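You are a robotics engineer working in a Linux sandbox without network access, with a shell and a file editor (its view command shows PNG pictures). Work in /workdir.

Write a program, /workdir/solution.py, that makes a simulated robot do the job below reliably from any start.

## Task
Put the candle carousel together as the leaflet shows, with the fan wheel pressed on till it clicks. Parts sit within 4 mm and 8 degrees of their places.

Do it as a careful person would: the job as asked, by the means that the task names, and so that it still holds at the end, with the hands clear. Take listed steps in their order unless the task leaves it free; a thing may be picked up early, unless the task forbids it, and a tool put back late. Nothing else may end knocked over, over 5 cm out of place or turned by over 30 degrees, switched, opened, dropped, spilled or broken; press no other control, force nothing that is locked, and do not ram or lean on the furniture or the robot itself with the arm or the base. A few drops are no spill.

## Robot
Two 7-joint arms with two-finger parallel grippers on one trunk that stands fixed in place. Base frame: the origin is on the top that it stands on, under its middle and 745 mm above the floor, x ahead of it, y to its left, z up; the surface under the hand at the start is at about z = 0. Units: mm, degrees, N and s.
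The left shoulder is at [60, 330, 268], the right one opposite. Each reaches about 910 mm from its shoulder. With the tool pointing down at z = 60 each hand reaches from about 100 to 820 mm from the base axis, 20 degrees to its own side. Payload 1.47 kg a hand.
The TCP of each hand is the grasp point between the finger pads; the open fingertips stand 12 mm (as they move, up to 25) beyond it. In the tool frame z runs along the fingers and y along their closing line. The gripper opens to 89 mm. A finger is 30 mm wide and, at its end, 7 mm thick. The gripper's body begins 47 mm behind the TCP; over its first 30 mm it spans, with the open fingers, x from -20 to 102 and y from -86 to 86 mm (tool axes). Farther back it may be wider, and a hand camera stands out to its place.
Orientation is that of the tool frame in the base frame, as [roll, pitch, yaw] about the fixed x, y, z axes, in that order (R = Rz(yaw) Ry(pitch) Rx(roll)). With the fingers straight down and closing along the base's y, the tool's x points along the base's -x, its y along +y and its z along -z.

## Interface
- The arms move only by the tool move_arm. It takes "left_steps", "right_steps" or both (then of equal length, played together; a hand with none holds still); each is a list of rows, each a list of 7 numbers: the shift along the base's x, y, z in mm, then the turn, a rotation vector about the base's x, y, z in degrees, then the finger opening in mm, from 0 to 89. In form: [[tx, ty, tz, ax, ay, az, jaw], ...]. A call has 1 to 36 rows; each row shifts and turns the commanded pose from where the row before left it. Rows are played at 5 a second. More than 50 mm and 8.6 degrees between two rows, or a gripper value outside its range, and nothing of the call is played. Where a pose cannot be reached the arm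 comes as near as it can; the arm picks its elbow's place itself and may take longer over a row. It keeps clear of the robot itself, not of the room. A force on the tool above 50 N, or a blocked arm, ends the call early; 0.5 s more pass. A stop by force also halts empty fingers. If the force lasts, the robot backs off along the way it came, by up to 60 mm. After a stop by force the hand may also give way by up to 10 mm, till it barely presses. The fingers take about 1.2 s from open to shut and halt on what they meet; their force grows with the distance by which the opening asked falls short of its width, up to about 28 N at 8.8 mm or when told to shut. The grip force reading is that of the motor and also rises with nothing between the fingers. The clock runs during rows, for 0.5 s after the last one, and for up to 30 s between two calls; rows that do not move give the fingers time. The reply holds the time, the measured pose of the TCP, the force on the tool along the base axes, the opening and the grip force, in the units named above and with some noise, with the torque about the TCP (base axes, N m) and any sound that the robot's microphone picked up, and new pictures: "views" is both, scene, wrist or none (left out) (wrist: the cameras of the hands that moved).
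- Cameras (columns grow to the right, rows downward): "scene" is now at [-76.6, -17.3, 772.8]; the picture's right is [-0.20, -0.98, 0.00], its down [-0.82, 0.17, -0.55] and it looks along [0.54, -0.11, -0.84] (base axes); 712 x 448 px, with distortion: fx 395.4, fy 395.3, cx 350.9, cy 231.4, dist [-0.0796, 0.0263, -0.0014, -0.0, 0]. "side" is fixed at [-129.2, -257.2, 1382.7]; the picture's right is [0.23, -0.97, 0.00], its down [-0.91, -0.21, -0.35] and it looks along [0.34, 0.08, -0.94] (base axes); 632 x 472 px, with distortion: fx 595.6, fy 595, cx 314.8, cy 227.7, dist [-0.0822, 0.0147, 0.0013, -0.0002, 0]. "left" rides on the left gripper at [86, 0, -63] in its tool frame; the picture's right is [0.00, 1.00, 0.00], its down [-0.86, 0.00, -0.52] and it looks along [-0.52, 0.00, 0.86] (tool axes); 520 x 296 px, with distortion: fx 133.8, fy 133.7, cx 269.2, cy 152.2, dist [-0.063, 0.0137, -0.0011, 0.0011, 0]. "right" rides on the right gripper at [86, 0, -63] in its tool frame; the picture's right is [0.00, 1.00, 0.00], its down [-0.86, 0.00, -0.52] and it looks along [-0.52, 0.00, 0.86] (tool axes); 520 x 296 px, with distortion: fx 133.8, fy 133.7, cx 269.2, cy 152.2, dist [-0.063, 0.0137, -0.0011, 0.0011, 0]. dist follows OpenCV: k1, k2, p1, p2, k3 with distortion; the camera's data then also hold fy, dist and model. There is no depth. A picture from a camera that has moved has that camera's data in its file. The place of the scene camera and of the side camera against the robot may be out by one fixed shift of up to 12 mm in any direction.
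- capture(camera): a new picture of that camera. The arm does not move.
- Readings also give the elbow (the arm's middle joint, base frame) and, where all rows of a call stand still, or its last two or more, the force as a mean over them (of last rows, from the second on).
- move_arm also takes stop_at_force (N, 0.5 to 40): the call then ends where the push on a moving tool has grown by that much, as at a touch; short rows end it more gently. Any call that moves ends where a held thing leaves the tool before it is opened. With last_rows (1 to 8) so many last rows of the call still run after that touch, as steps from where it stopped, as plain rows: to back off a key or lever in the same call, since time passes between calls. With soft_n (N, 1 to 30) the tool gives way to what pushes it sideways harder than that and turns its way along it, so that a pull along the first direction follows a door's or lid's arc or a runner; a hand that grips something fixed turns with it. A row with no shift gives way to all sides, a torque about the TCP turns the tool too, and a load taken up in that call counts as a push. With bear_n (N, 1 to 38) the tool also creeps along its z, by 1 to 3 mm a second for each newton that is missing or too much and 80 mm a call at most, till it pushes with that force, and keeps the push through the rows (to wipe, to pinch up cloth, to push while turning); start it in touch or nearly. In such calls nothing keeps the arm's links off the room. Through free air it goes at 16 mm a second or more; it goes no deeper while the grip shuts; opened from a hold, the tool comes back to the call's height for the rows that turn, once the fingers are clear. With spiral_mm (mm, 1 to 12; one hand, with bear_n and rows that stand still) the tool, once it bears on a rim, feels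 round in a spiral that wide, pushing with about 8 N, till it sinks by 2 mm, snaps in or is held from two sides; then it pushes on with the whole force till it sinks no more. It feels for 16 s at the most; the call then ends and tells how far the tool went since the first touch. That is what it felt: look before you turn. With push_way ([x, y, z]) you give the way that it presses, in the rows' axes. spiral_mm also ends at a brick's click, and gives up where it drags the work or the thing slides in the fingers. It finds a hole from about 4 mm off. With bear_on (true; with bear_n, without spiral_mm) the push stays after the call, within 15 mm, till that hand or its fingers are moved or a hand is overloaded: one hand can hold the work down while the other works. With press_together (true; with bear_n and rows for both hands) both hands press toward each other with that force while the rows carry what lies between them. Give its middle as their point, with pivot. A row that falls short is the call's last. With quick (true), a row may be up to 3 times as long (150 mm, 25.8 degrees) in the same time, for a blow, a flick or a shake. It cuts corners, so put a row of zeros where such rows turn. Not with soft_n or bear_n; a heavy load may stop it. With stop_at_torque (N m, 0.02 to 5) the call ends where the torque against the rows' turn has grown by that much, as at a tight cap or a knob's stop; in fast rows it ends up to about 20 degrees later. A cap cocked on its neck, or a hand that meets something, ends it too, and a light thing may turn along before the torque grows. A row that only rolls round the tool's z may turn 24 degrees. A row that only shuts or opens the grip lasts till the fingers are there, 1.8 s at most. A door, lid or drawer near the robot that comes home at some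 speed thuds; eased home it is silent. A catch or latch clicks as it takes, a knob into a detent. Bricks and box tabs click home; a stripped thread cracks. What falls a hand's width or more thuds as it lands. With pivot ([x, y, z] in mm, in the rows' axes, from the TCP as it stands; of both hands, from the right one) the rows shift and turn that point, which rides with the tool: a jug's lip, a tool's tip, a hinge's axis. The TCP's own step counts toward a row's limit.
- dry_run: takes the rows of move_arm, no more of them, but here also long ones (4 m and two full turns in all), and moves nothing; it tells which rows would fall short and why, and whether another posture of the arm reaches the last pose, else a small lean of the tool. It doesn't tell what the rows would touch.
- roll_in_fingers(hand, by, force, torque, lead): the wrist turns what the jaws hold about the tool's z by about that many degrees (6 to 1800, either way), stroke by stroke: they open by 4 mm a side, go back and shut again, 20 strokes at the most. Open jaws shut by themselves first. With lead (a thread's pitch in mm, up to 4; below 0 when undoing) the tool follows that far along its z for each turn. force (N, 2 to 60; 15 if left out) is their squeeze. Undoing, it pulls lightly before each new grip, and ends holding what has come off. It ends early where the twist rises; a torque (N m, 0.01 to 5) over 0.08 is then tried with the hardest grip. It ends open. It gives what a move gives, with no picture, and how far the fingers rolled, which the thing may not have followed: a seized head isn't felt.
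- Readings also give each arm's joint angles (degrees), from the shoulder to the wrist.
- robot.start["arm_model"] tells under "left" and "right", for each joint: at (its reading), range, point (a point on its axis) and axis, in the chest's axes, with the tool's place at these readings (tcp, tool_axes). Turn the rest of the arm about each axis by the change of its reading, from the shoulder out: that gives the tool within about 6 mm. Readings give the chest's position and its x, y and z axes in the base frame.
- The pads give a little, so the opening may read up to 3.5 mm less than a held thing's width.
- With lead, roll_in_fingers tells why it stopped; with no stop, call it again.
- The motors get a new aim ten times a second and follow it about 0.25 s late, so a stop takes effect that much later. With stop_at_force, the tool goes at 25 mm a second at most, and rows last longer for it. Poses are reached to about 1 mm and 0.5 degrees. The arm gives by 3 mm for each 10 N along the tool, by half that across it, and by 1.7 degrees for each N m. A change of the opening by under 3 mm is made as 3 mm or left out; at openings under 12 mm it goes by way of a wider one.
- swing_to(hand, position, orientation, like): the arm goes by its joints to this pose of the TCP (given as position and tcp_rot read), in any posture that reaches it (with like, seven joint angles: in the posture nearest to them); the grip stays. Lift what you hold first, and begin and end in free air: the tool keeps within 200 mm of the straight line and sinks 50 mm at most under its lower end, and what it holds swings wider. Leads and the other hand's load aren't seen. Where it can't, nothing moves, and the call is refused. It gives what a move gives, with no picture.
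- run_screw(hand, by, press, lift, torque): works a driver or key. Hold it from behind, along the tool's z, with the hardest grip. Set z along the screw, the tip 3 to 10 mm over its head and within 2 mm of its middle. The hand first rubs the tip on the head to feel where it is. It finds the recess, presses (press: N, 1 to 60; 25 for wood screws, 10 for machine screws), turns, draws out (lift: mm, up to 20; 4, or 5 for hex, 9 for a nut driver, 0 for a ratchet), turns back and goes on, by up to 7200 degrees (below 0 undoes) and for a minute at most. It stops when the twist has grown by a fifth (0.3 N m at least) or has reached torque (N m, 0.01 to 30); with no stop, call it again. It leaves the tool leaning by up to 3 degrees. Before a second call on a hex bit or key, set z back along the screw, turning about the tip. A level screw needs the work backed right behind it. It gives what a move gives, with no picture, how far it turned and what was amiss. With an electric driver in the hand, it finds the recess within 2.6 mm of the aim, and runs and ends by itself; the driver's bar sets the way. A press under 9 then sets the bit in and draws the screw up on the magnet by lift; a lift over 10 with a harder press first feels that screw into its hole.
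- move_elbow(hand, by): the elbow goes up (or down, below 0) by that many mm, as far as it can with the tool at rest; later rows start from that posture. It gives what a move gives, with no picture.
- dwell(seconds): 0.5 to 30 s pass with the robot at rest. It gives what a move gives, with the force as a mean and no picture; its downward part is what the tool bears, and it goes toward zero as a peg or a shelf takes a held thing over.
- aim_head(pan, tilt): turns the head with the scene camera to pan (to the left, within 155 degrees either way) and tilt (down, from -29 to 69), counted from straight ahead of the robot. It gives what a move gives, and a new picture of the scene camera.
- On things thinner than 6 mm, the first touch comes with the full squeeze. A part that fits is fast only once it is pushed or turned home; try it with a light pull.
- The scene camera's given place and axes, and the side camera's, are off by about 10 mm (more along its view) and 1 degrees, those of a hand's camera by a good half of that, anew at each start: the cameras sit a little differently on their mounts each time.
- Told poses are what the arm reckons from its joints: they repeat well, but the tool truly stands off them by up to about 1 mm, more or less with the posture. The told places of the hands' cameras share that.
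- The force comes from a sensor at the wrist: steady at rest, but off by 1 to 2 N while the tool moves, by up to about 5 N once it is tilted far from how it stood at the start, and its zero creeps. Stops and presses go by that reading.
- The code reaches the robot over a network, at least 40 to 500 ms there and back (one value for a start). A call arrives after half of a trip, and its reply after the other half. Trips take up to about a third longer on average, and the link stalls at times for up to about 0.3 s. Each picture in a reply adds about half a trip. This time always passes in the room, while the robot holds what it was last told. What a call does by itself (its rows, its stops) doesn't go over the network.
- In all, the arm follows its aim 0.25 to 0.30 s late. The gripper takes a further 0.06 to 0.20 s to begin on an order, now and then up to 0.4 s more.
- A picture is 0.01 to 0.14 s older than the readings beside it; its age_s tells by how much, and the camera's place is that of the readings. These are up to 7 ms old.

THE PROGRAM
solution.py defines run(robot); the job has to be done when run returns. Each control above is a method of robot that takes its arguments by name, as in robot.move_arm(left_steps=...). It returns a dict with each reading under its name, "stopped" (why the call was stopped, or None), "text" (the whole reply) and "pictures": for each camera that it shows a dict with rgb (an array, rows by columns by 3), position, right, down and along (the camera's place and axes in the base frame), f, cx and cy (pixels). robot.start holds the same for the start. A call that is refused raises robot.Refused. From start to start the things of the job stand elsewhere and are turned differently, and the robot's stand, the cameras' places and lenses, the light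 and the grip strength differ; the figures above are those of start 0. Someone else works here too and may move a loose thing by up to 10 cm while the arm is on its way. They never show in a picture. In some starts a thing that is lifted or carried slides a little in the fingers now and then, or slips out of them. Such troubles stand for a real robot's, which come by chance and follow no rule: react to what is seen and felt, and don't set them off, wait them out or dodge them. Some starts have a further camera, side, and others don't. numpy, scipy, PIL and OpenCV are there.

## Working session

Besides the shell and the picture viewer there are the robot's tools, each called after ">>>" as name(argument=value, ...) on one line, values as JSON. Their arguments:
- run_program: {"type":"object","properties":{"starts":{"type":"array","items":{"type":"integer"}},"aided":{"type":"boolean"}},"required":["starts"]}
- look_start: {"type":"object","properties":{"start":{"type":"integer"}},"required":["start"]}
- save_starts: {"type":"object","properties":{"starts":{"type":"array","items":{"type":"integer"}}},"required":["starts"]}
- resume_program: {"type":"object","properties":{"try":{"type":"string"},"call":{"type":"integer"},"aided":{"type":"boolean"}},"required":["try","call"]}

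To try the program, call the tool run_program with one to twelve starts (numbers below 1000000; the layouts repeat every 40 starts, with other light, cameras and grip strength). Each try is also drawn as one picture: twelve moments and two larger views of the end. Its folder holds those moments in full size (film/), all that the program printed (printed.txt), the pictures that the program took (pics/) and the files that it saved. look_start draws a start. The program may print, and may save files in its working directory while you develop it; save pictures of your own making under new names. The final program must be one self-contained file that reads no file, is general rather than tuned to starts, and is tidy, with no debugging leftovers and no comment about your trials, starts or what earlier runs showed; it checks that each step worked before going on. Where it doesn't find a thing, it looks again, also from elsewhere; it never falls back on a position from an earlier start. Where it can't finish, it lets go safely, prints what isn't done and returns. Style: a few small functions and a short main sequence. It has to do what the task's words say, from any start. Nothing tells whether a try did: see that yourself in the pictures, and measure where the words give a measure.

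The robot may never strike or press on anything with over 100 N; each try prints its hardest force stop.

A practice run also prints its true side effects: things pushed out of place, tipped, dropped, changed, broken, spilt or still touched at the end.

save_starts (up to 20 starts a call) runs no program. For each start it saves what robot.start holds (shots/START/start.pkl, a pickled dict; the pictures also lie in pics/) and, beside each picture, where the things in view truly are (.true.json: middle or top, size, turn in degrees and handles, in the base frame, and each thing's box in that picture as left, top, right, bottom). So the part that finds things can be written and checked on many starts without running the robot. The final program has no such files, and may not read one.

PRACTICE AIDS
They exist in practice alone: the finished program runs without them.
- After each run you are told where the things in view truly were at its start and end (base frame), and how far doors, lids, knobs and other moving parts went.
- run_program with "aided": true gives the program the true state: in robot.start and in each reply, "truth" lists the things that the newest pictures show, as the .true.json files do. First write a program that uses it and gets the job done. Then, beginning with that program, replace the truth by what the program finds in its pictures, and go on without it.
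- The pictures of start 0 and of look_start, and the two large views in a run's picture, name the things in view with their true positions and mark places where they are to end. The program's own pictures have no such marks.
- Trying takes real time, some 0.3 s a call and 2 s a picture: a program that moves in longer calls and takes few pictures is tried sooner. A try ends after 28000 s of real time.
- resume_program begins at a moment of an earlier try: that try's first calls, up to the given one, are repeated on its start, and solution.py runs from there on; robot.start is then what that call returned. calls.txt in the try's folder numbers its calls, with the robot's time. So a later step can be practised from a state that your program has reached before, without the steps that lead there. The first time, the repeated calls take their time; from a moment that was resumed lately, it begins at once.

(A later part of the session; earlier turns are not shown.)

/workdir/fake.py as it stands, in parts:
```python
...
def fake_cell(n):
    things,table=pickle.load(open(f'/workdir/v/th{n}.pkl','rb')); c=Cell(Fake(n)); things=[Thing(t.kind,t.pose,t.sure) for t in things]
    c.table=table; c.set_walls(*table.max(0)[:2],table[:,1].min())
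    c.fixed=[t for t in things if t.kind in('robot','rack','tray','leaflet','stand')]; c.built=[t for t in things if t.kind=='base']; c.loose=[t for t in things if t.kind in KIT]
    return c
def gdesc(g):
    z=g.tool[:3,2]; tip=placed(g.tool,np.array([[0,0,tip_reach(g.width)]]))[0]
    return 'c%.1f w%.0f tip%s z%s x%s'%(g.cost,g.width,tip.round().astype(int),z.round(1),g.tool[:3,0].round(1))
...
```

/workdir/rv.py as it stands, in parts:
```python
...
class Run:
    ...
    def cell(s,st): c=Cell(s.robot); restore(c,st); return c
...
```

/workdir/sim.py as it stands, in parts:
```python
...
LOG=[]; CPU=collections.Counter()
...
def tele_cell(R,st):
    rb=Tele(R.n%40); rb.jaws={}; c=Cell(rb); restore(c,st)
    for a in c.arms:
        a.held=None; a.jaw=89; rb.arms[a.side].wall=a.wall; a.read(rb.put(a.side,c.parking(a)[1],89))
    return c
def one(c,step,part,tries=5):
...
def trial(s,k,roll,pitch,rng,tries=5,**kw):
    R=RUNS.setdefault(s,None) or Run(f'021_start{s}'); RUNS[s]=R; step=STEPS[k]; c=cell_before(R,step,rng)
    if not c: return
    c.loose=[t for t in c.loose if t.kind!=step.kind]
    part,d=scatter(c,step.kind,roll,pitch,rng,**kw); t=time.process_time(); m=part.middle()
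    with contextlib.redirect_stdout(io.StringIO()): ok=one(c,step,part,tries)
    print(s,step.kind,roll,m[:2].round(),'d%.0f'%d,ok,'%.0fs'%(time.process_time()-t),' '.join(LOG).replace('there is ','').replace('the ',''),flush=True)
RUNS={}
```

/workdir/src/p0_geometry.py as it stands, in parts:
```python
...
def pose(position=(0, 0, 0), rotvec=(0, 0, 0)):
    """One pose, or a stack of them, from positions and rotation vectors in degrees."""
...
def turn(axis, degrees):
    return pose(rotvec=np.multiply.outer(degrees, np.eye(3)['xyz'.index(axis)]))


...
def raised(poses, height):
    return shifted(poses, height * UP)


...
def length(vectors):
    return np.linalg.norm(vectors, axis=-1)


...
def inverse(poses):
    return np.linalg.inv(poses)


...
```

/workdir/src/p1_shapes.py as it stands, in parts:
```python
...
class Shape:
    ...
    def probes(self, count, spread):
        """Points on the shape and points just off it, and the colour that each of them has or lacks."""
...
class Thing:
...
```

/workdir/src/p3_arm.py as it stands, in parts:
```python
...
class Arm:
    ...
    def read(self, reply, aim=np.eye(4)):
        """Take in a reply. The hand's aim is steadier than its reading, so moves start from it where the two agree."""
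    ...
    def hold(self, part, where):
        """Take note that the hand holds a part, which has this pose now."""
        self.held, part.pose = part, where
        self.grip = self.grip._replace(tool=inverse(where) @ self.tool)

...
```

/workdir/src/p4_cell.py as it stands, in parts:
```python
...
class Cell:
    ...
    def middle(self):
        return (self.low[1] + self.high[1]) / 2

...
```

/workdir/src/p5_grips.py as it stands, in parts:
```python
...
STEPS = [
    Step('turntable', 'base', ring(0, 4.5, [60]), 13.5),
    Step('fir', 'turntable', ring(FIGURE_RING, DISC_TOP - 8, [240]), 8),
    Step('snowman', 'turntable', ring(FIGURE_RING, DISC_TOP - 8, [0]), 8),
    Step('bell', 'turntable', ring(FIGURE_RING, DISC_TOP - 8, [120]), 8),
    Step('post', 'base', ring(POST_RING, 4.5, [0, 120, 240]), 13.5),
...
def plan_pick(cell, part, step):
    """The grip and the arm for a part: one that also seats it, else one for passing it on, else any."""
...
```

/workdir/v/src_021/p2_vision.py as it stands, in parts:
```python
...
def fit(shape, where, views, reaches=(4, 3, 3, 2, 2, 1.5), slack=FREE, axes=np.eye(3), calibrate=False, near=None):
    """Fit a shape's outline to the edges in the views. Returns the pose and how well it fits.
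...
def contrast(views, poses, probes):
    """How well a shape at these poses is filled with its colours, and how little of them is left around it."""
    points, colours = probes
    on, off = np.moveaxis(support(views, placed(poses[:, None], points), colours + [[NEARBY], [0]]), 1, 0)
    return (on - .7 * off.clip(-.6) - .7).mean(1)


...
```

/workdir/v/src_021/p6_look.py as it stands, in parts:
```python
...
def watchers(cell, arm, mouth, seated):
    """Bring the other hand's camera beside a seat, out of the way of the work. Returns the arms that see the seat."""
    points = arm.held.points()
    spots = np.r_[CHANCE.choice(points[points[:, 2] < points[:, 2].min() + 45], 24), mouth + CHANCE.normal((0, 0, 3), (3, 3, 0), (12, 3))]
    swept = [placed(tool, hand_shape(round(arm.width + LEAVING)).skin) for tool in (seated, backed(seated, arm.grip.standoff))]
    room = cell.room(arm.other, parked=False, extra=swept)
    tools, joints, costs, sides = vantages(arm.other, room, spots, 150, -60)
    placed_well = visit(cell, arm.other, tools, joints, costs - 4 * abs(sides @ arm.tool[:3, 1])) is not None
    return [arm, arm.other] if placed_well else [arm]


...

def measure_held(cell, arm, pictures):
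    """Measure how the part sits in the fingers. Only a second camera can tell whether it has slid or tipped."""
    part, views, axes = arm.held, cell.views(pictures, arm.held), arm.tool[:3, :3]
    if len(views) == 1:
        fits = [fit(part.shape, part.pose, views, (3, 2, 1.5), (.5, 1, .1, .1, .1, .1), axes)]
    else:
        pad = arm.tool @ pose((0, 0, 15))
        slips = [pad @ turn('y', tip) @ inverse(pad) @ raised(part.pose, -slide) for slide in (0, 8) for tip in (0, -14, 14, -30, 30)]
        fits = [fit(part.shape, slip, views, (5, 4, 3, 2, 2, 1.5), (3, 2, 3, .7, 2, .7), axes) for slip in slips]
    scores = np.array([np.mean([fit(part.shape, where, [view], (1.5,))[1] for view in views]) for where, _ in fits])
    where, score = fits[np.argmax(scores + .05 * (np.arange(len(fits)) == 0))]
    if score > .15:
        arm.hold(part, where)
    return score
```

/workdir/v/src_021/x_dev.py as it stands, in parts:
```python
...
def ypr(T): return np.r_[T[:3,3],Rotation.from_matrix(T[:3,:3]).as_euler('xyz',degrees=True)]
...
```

```bash
cd /workdir && python - <<'E'
def sub(f,a,b):
    s=open(f).read(); assert s.count(a)==1,(f,a,s.count(a)); open(f,'w').write(s.replace(a,b))
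def cut(f,a,b,new):
    s=open(f).read(); i=s.index(a); j=s.index(b,i) if b else len(s); open(f,'w').write(s[:i]+new+s[j:])
f='src/p6_look.py'
sub(f,"spots, 150, -60)","spots, 150, -45)")
cut(f,"def measure_held(",None,'''def measure_held(cell, arm, pictures):
    """Measure how the part sits in the fingers. Only a second camera can tell whether it has slid or tipped."""
    part, views, axes = arm.held, cell.views(pictures, arm.held), arm.tool[:3, :3]
    if len(views) == 1:
        poses = [fit(part.shape, part.pose, views, (3, 2, 1.5), (.5, 1, .1, .1, .1, .1), axes)[0]]
    else:
        pad = arm.tool @ pose((0, 0, 15))
        slips = [pad @ turn('y', tip) @ inverse(pad) @ raised(part.pose, -slide) for slide in (0, 5, 10) for tip in (0, -7, 7, -15, 15, -28, 28)]
        poses = [fit(part.shape, slip, views, (4, 3, 2, 2, 1.5), (3, 2, 3, .7, 2, .7), axes)[0] for slip in slips]
    scores = np.array([np.mean([fit(part.shape, where, [view], (1.5,))[1] for view in views]) for where in poses])
    best = np.argmax(scores + .15 * contrast(views, np.array(poses), part.shape.probes(300, 8)) + .06 * (np.arange(len(poses)) == 0))
    if scores[best] > .15:
        arm.hold(part, poses[best])
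    return scores[best]
''')
E
export OMP_NUM_THREADS=1; cat > t.py <<'E'
from sim import *
for s in (3,4,5,6,7,9):
    R=Run(f'021_start{s}'); calls=[int(l.split()[0]) for l in open(f'runs/021_start{s}/trace.txt') if '!! plan_pick' in l]; done=[]
    for call in calls:
        st=[r for r in R.states if r[1]=='pick_up' and r[2]==call][0][4]; c=tele_cell(R,st); c.fixed[0]=Thing('robot',np.eye(4)); part=c.loose[-1]
        if any(length(part.middle()-m)<10 for m in done): continue
        done.append(part.middle()); c.loose.remove(part); step=[x for x in STEPS if x.kind==part.kind][0]; t=time.process_time(); d=ypr(part.pose)
        with contextlib.redirect_stdout(io.StringIO()): ok=one(c,step,part,5)
        print(s,call,part.kind,d,ok,'%.0fs'%(time.process_time()-t),' '.join(LOG).replace('there is ','').replace('the ',''),flush=True)
for n in (10,16,33):
    c0=fake_cell(n)
    for k in range(len(c0.loose)):
        c=fake_cell(n); part=c.loose[k]
        if part.kind!='vane': continue
        c.built+= [Thing('wheel',raised(c.built[0].pose,178))]; c.loose=[t for t in c.loose if t.kind in('vane','finial')]
        try: ch,arm=plan_pick(c,part,STEPS[8]); print(n,ypr(part.pose),'%.1f'%ch.cost,gdesc(ch.grip))
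        except Trouble as e: print(n,ypr(part.pose),e)
E
timeout 550 python t.py | cut -c1-230
```

```text
3 634 vane [ 274.2 -364.1   10.5  -30.9   12.7 -173.9] False 12s [no room to grip vane] [no room to grip vane] [no room to grip vane] [no room to grip vane] [no room to grip vane]
3 1293 vane [352.8 -54.5 210.4 180.   13.  -40.1] True 8s l w2 x85 c3.9 l49 > r w10 x22 c2.2 l71
4 851 vane [ 252.1 -517.9    7.5  -92.3   -6.    76.2] True 5s r w22 x-5 c7.6 l6 > l w10 x32 c4.2 l62
5 1090 vane [634.6 266.1  23.4 169.9  -0.1  61. ] True 5s l w10 x-10 c10.2 l10 > r w10 x32 c3.2 l92
6 998 vane [528.4 297.1  26.  133.3   4.7 155.6] True 4s l w22 x-14 c7.8 l31 > r w10 x27 c2.4 l59
7 878 vane [ 266.2  385.1   23.5  170.5    0.1 -127.7] True 4s l w10 x-15 c8.0 l9 > r w10 x27 c2.4 l95
9 250 fir [ 292.1 -105.8   38.3 -115.4  -53.9 -129.7] True 7s l w26 x7 c8.8 l5 > r w16 x-8 c4.8 l61
9 886 vane [ 407.9  416.    18.4  125.7    0.1 -164.9] True 4s l w22 x-10 c8.8 l12 > r w10 x32 c3.2 l32
10 [ 345.4  -450.62   17.95   -3.55    0.2    90.23] 5.5 c0.0 w10 tip[22  0 12] z[ 0.  0. -1.] x[-1.  0.  0.]
10 [ 301.03 -450.57   17.72   -2.83    0.1    89.95] 5.6 c0.0 w10 tip[22  0 12] z[ 0.  0. -1.] x[-1.  0.  0.]
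10 [ 262.4  -428.33    5.28  -77.59   -3.36  141.38] 5.8 c2.0 w2 tip[85 -3 14] z[0.  0.9 0.5] x[-1. -0.  0.]
10 [ 609.09 -398.75    4.64  -77.07   -4.59  102.02] 7.1 c2.0 w22 tip[-5  5 11] z[ 0.  1. -0.] x[-1.  0.  0.]
10 [ 385.69 -436.74   12.49  -78.11   -4.16   -6.38] there is no room to grip the vane
10 [ 306.25 -493.05    7.07  -72.47    0.41  166.3 ] 7.1 c2.5 w2 tip[89 -3 14] z[0.2 0.9 0.5] x[-1.   0.2  0.1]
16 [ 476.29 -450.13   18.11   -2.05   -0.66   90.05] 4.4 c0.0 w10 tip[22  0 12] z[ 0.  0. -1.] x[-1.  0.  0.]
16 [ 345.06 -450.21   18.37   -2.71    0.15   90.29] 5.0 c0.0 w10 tip[22  0 12] z[ 0.  0. -1.] x[-1.  0.  0.]
16 [ 387.79 -450.2    18.79   -0.93    0.23   89.69] 4.1 c0.0 w10 tip[22  0 12] z[ 0.  0. -1.] x[-1.  0.  0.]
16 [ 613.14 -448.58   24.79  170.27   -0.35 -140.83] 6.0 c2.6 w10 tip[-10   0  20] z[0. 0. 1.] x[-1. -0.  0.]
16 [ 204.78 -409.59    6.52  -88.43  -11.28  -23.86] 12.7 c4.6 w2 tip[96 -4 13] z[-0.2  0.9  0.5] x[1.  0.2 0.1]
16 [ 470.26 -484.67    8.39  -88.63   -4.36 -146.64] 5.5 c2.2 w2 tip[84 -3 15] z[0.2 0.9 0.5] x[-1.   0.2  0.1]
33 [ 391.98 -497.53   18.38   -1.92    0.26   90.23] 4.5 c0.0 w10 tip[22  0 12] z[ 0.  0. -1.] x[-1.  0.  0.]
33 [ 450.24 -194.15   24.33  170.63    0.84   78.15] 6.6 c2.6 w10 tip[-10   0  20] z[0. 0. 1.] x[1. 0. 0.]
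33 [ 533.41 -470.24   10.09  -77.47    0.18  -24.6 ] 5.7 c2.0 w2 tip[85 -3 14] z[0.  0.9 0.5] x[-1. -0.  0.]
33 [ 205.13 -419.6    32.5   166.82    1.24   10.63] 10.5 c4.3 w10 tip[-16   0  16] z[-0.3  0.   0.9] x[0.9 0.  0.3]
33 [ 236.84 -549.33   -1.45  -72.14   -6.74  -31.32] 7.8 c2.5 w2 tip[89 -3 14] z[0.2 0.9 0.5] x[ 1.  -0.2 -0.1]
33 [ 479.2  -498.7     7.78  -88.63   -9.75 -118.25] 6.3 c2.5 w2 tip[80 -2 15] z[0.2 0.9 0.5] x[-1.   0.2  0.1]
```

```bash
cd /workdir && ls && wc -l src/*.py
```

```text
base0.py
build.sh
cal0.py
cal0_left.npy
cal0_right.npy
cal1.py
cal1_left.npy
cal1_right.npy
dump.py
dv.py
e1.py
e2.py
e3.py
e4.py
e5.py
fake.py
geo.py
kin0.py
mont.py
ortho.py
pics
runs
rv.py
shots
sim.py
solution.py
src
st.py
start0
survey.py
t.py
t2.py
t_find.py
tr.sh
tv.sh
v
   127 src/p0_geometry.py
   184 src/p1_shapes.py
   298 src/p2_vision.py
   161 src/p3_arm.py
   170 src/p4_cell.py
   194 src/p5_grips.py
   215 src/p6_look.py
   251 src/p7_work.py
    29 src/x_collect.py
    94 src/x_dev.py
    21 src/x_ins.py
    67 src/x_phys.py
    62 src/x_phys2.py
    17 src/x_swing.py
  1890 total
```

```bash
cd /workdir && cat src/p0_geometry.py src/p1_shapes.py
```

```text
"""Put the candle carousel together.

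Every part has a shape model. The hand cameras find it and fit that shape to their
pictures; a grasp is chosen that is free both where the part lies and where it goes.
The part is measured again in the fingers, felt into its hole, and checked by eye.
Units are mm, degrees and N. A pose is a 4 x 4 matrix in the robot's base frame.
"""
import collections
import functools
import itertools

import cv2
import numpy as np
from scipy.linalg import block_diag
from scipy.spatial import cKDTree
from scipy.spatial.distance import cdist
from scipy.spatial.transform import Rotation

UP = np.array([0., 0., 1.])
CHANCE = np.random.default_rng(0)


class Trouble(Exception):
    """A step did not work; its part has to be looked for and tried again."""


class NoWay(Trouble):
    """No free way leads a hand to its goal."""


def attempt(action, *arguments):
    """Carry out an action. Returns whether it worked."""
    try:
        action(*arguments)
    except Trouble as trouble:
        print('Trouble:', trouble)
        return False
    return True


# ---------------------------------------------------------------- geometry

def pose(position=(0, 0, 0), rotvec=(0, 0, 0)):
    """One pose, or a stack of them, from positions and rotation vectors in degrees."""
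    position, rotvec = np.broadcast_arrays(np.array(position, float), np.array(rotvec, float))
    result = np.zeros(position.shape[:-1] + (4, 4))
    turns = Rotation.from_rotvec(np.radians(rotvec).reshape(-1, 3)).as_matrix()
    result[..., :3, :3] = turns.reshape(position.shape + (3,))
    result[..., :3, 3] = position
    result[..., 3, 3] = 1
    return result


def turn(axis, degrees):
    return pose(rotvec=np.multiply.outer(degrees, np.eye(3)['xyz'.index(axis)]))


def ring(radius, height, angles):
    return turn('z', angles) @ pose((radius, 0, height))


def shifted(poses, offset):
    result = np.array(poses, float)
    result[..., :3, 3] += offset
    return result


def raised(poses, height):
    return shifted(poses, height * UP)


def backed(tools, distance):
    return shifted(tools, -distance * tools[..., :3, 2])


def nudged(poses, step):
    """Shift poses by step[:3] and turn them about their own origin by step[3:]."""
    result = pose(rotvec=step[..., 3:]) @ poses
    result[..., :3, 3] = poses[..., :3, 3] + step[..., :3]
    return result


def step_between(start, end):
    """The step that nudges start into end."""
    turns = end[..., :3, :3] @ np.swapaxes(start[..., :3, :3], -1, -2)
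    rotvec = Rotation.from_matrix(turns.reshape(-1, 3, 3)).as_rotvec(degrees=True)
    return np.concatenate([end[..., :3, 3] - start[..., :3, 3], rotvec.reshape(turns.shape[:-1])], -1)


def apart(first, second):
    return length(first[..., :3, 3] - second[..., :3, 3])


def likeness(poses, other, distance):
    """1 for the same pose, fading over this distance and some 15 degrees."""
    return np.exp(-(apart(poses, other) / distance) ** 2 - 7 * ((poses - other)[..., :3, :3] ** 2).sum((-1, -2)))


def angle(first, second):
    return np.degrees(np.arccos((first * second).sum(-1).clip(-1, 1)))


def placed(poses, points):
    """Points given in the frame of each pose, in the outer frame."""
    return points @ np.swapaxes(poses[..., :3, :3], -1, -2) + poses[..., None, :3, 3]


def local(poses, points):
    """Points given in the outer frame, in the frame of each pose."""
    return (points - poses[..., None, :3, 3]) @ poses[..., :3, :3]


def length(vectors):
    return np.linalg.norm(vectors, axis=-1)


def unit(vectors):
    return vectors / (length(vectors)[..., None] + 1e-9)


def inverse(poses):
    return np.linalg.inv(poses)


def pointing_down(yaw, tilt=0):
    """Tool orientation: camera toward yaw, fingers tilted toward the camera's side."""
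    return turn('z', yaw) @ turn('x', 180) @ turn('y', tilt)


# ---------------------------------------------------------------- shapes
# A shape is a list of convex pieces; a piece is a colour and a stack of rings of points.

def turned(colour, *profile, at=(0, 0, 0)):
    """A round piece from (height, radius) pairs."""
    angles = np.linspace(0, 2 * np.pi, 20 if max(r for _, r in profile) < 24 else 72, endpoint=False)
    return colour, np.array([np.c_[r * np.cos(angles), r * np.sin(angles), h + 0 * angles] for h, r in profile]) + at


def slab(colour, outline, low, high):
    return colour, np.array([np.c_[outline, np.full(len(outline), z)] for z in (low, high)], float)


def block(colour, x, y, z):
    return slab(colour, [(x[0], y[0]), (x[1], y[0]), (x[1], y[1]), (x[0], y[1])], *z)


def hole(radius, x, y, z):
    return turned('dark', (0, radius), at=(x, y, z))


def posed(where, *pieces):
    return [(colour, placed(where, rings)) for colour, rings in pieces]


def round_about(count, *pieces):
    return [piece for k in range(count) for piece in posed(turn('z', 360 * k / count), *pieces)]


def skin(rings, spacing):
    """Points all over the surface of a piece."""
    ends = rings[[0, -1]].mean(1, keepdims=True) + 0 * rings[:1]
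    grid = np.concatenate([ends[:1], rings, ends[1:]])
    grid = np.concatenate([grid, grid[:, :1]], 1)
    for _ in range(2):
        counts = (length(np.diff(grid, axis=0)).max(1) / spacing).astype(int) + 1
        grid = np.concatenate([np.linspace(a, b, n + 1) for a, b, n in zip(grid, grid[1:], counts)]).swapaxes(0, 1)
    points = grid.reshape(-1, 3)
    return points[np.unique(np.round(points / spacing), axis=0, return_index=True)[1]]


class Shape:
    def __init__(self, pieces, spacing=3.):
        self.spacing = spacing
        self.corners = np.concatenate([rings.reshape(-1, 3) for _, rings in pieces])
        self.ends = np.cumsum([0] + [rings.size // 3 for _, rings in pieces])
        self.heights = np.array([rings[..., 2].mean() for _, rings in pieces])
        self.colours = np.array([list(COLOURS).index(colour) for colour, _ in pieces])
        skins = [skin(rings, spacing) for _, rings in pieces]
        self.skin = np.concatenate(skins)
        self.skin_colours = np.repeat(self.colours, [len(points) for points in skins])
        self.middle = (self.corners.min(0) + self.corners.max(0)) / 2
        self.radius = length(self.corners - self.middle).max()

    def probes(self, count, spread):
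        """Points on the shape and points just off it, and the colour that each of them has or lacks."""
        on = CHANCE.choice(len(self.skin), count)
        around = self.skin[CHANCE.choice(len(self.skin), 99 * count)] + CHANCE.normal(0, spread, (99 * count, 3))
        gap, nearest = cKDTree(self.skin).query(around)
        off = np.flatnonzero((gap > 4) & (gap < 11))[:count]
        return np.array([self.skin[on], around[off]]), self.skin_colours[np.array([on, nearest[off]])]


# Middle and spread of each colour: greenness, blueness and brightness against the table's.
COLOURS = {
    'dark': ((-.05, -.2, -1.7), (.15, .5, .4)),
    'table': ((0, -.1, -.1), (.02, .15, .35)),
    'white': ((-.09, -.1, .1), (.025, .14, .4)),
    'wood': ((-.085, -.6, .1), (.025, .2, .4)),
    'tray': ((-.22, -.72, -.3), (.035, .22, .4)),
    'red': ((-.72, -1.35, -.1), (.2, .45, .4)),
    'green': ((.38, -.15, -.9), (.13, .22, .4)),
    'gold': ((.12, -1.45, -.1), (.1, .4, .45)),
}
TABLE, WHITE = 1, 2
NEARBY = len(COLOURS)  # Added to a colour's number: that colour within a pixel.
FURNITURE = 'base', 'rack', 'tray', 'leaflet'

BASE_TOP, DISC_TOP = 18., 28.5
POST_RING, CANDLE_RING, FIGURE_RING, VANE_RING = 64., 83., 30.5, 20.


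def vane_pieces():
    blade = slab('wood', [(48, -8), (95.5, -18.5), (102, -13.5), (102, 13.5), (95.5, 18.5), (48, 8)], -1, 1)
    return [block('wood', (-3.6, 3.6), (-2.3, 2.3), (0, 10)), block('wood', (-6, 50), (-5, 5), (10, 22)),
            *posed(pose((0, 0, 16), (30, 0, 0)), blade)]


def wheel_pieces():
    rim = slab('red', [(56, -4.9), (56, 4.9), (63.8, 5.6), (63.8, -5.6)], -4.6, 0)
    socket = block('dark', (VANE_RING - 4.15, VANE_RING + 4.15), (-3.15, 3.15), (0, 0))
    spoke = posed(turn('z', 30), block('red', (29, 57), (-2, 2), (-4.7, -.9)))
    return [turned('red', (-25, 12), (-14.5, 12)), turned('red', (-14.5, 30), (0, 30)), hole(4, 0, 0, 0),
            *round_about(36, rim), *round_about(6, socket, *spoke)]


SHAPES = {
    'leaflet': Shape(posed(pose((0, 0, 5.6), (0, 30.4, 0)), *(block('white', (0, 1), (y, y + 70), (z, z + 78))
                                                              for y in range(-210, 210, 70) for z in range(0, 312, 78))), 8.),
    'stand': Shape([block('white', (5, 200), (-212, 212), (0, 6))], 8.),
    'rack': Shape([block('tray', (-144, 125), (-14, 257), (0, 8.5)), block('tray', (-144, 125), (-14, 12), (8.5, 26.5)),
                   block('tray', (-144, 125), (37.5, 45), (8.5, 26.5)), turned('tray', (8.5, 22), (26, 22), at=(-70, 184, 0))], 5.),
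    'tray': Shape([block('tray', (-124.5, 124.5), (-110.5, 110.5), (0, 22))], 5.),
    'robot': Shape([turned('dark', (0, 70), (130, 70)), turned('dark', (130, 35), (700, 35)),
                    *(turned('white', (0, 65), (200, 65), at=(60, y, 0)) for y in (-330, 330))], 8.),
    'base': Shape([turned('wood', (3, 100), (BASE_TOP, 100)), hole(5, 0, 0, BASE_TOP),
                   *round_about(3, hole(5, POST_RING, 0, BASE_TOP), turned('gold', (.9, 13.3), at=(-CANDLE_RING, 0, BASE_TOP)),
                                hole(7.2, -CANDLE_RING, 0, BASE_TOP + 1))], 5.),
    'turntable': Shape([turned('wood', (0, 3), (1.5, 4.5), (15.5, 4.5)), turned('red', (15.5, 48), (DISC_TOP, 48)),
                        turned('wood', (DISC_TOP, 7), (82, 7), (85, 4)), turned('wood', (85, 4), (159, 4)),
                        *round_about(3, hole(4.1, FIGURE_RING, 0, DISC_TOP))]),
    'fir': Shape([turned('wood', (0, 2.5), (1.5, 4), (8, 4)), turned('tray', (8, 6.5), (14.5, 6.5)),
                  turned('green', (14.5, 13), (31, 8)), turned('green', (31, 10.8), (44, 6)),
                  turned('green', (44, 8), (62, .8))], 2.),
    'snowman': Shape([turned('wood', (0, 2.5), (1.5, 4), (8, 4)),
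                      turned('white', (8, 8.5), (12, 11), (19, 12.5), (25, 11), (30, 7)), turned('red', (30, 7.7), (33, 7.7)),
                      turned('white', (33, 7), (38, 9), (43, 7.5), (46, 4)), turned('dark', (46, 8.8), (47.5, 8.8)),
                      turned('dark', (47.5, 5.8), (56, 5.8))], 2.),
    'bell': Shape([turned('wood', (0, 2.5), (1.5, 4), (8, 4)), turned('gold', (8, 13), (11, 13), (16, 10)),
                   turned('gold', (16, 10), (26, 9), (34, 7.8), (38, 6), (41, 3.3)), turned('wood', (41, 3.3), (49, 3.3))], 2.),
    'post': Shape([turned('wood', (0, 3), (1.5, 4.5), (13.5, 4.5)), turned('wood', (13.5, 9), (25, 9), (28, 6.5)),
                   turned('wood', (28, 6.5), (37, 8.2), (88, 8.2), (96, 6.5)), turned('wood', (96, 6.5), (99, 9), (113.5, 9)),
                   turned('wood', (113.5, 4.5), (125.5, 4.5), (127, 3))]),
    'crown': Shape([turned('green', (-10, 17.5), (0, 17.5)), hole(5.1, 0, 0, 0),
                    *round_about(3, block('green', (0, 76), (-12, 12), (-10, 0)), hole(5.6, POST_RING, 0, 0))]),
    'candle': Shape([turned('red', (0, 5.5), (1.5, 7), (68, 7), (74, 2))]),
    'wheel': Shape(wheel_pieces()),
    'vane': Shape(vane_pieces(), 2.),
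    'finial': Shape([turned('gold', (0, 2.3), (1.5, 3.7), (9, 3.7)), turned('gold', (9, 7.8), (13, 7.8), (15, 4.7)),
                     turned('gold', (15, 4.7), (24, 4.7)),
                     turned('gold', (24, 4), (27, 7), (32, 8.5), (37, 7), (40, 3)), turned('gold', (40, 1.8), (49, 1.8))], 2.),
}

KIT = {'turntable': 1, 'wheel': 1, 'crown': 1, 'candle': 3, 'post': 3, 'vane': 6, 'fir': 1, 'snowman': 1, 'bell': 1, 'finial': 1}

TWINS = 'bell', 'finial'  # These look alike from afar.

# Turns and shifts about a shape's middle that a search may take for the right pose.
LOOKALIKES = {
    'base': turn('z', [0, 30, 60, 90]), 'turntable': turn('z', [0, 30, 60, 90]),
    'leaflet': pose([(x, y, 0) for x in (-30, 0, 30) for y in (-30, 0, 30)]), 'crown': turn('x', [0]), 'tray': turn('x', [0]), 'rack': turn('x', [0]),
    'wheel': np.concatenate([turn('z', [0, 20, 40]), turn('z', [0, 20, 40]) @ turn('x', 180)]),
    'vane': np.concatenate([turn('x', range(0, 360, 45)), turn('x', range(0, 360, 90)) @ turn('z', 180)]),
}


EYE = np.array([86., 0, -63])  # The hand camera's place in the tool frame.


def tip_reach(jaw):
    """How far the fingertips stand beyond the TCP at this opening."""
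    return np.sqrt(61.7 ** 2 - ((jaw - 14) / 2) ** 2) - 37


def hand_boxes(jaw):
    """The gripper as boxes in the tool frame: the spans along x, y and z of each."""
    tip, gap = tip_reach(jaw), jaw / 2
    finger = [((-15.5, 15.5), (gap, gap + 6.5), (tip - 9, tip)), ((-15.5, 15.5), (gap, gap + 12), (tip - 39, tip - 9)),
              ((-14, 14), (gap, gap + 30), (tip - 50, tip - 39)), ((-14, 14), (0, gap + 48), (tip - 85, tip - 50))]
    body = [((-30, 30), (-55, 55), (-80, -47)), ((-38, 38), (-55, 55), (-150, -80)), ((-58, -30), (-25, 25), (-117, -70)),
            ((30, 110), (-18, 18), (-110, -58)), ((-45, 45), (-45, 45), (-290, -150))]
    return np.array(finger + [(x, (-y[1], -y[0]), z) for x, y, z in finger] + body)


def box_corners(boxes):
    return boxes[:, [0, 1, 2], np.array(list(itertools.product((0, 1), repeat=3)))]


@functools.lru_cache(8)
def hand_shape(jaw):
    return Shape([block('dark', *box) for box in hand_boxes(jaw)], 5.)


class Thing:
    def __init__(self, kind, where, sure=1., shape=None):
        self.kind, self.pose, self.sure, self.shape = kind, where, sure, shape or SHAPES[kind]

    def middle(self):
        return placed(self.pose, self.shape.middle[None])[0]

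    def points(self):
        return placed(self.pose, self.shape.skin)
```

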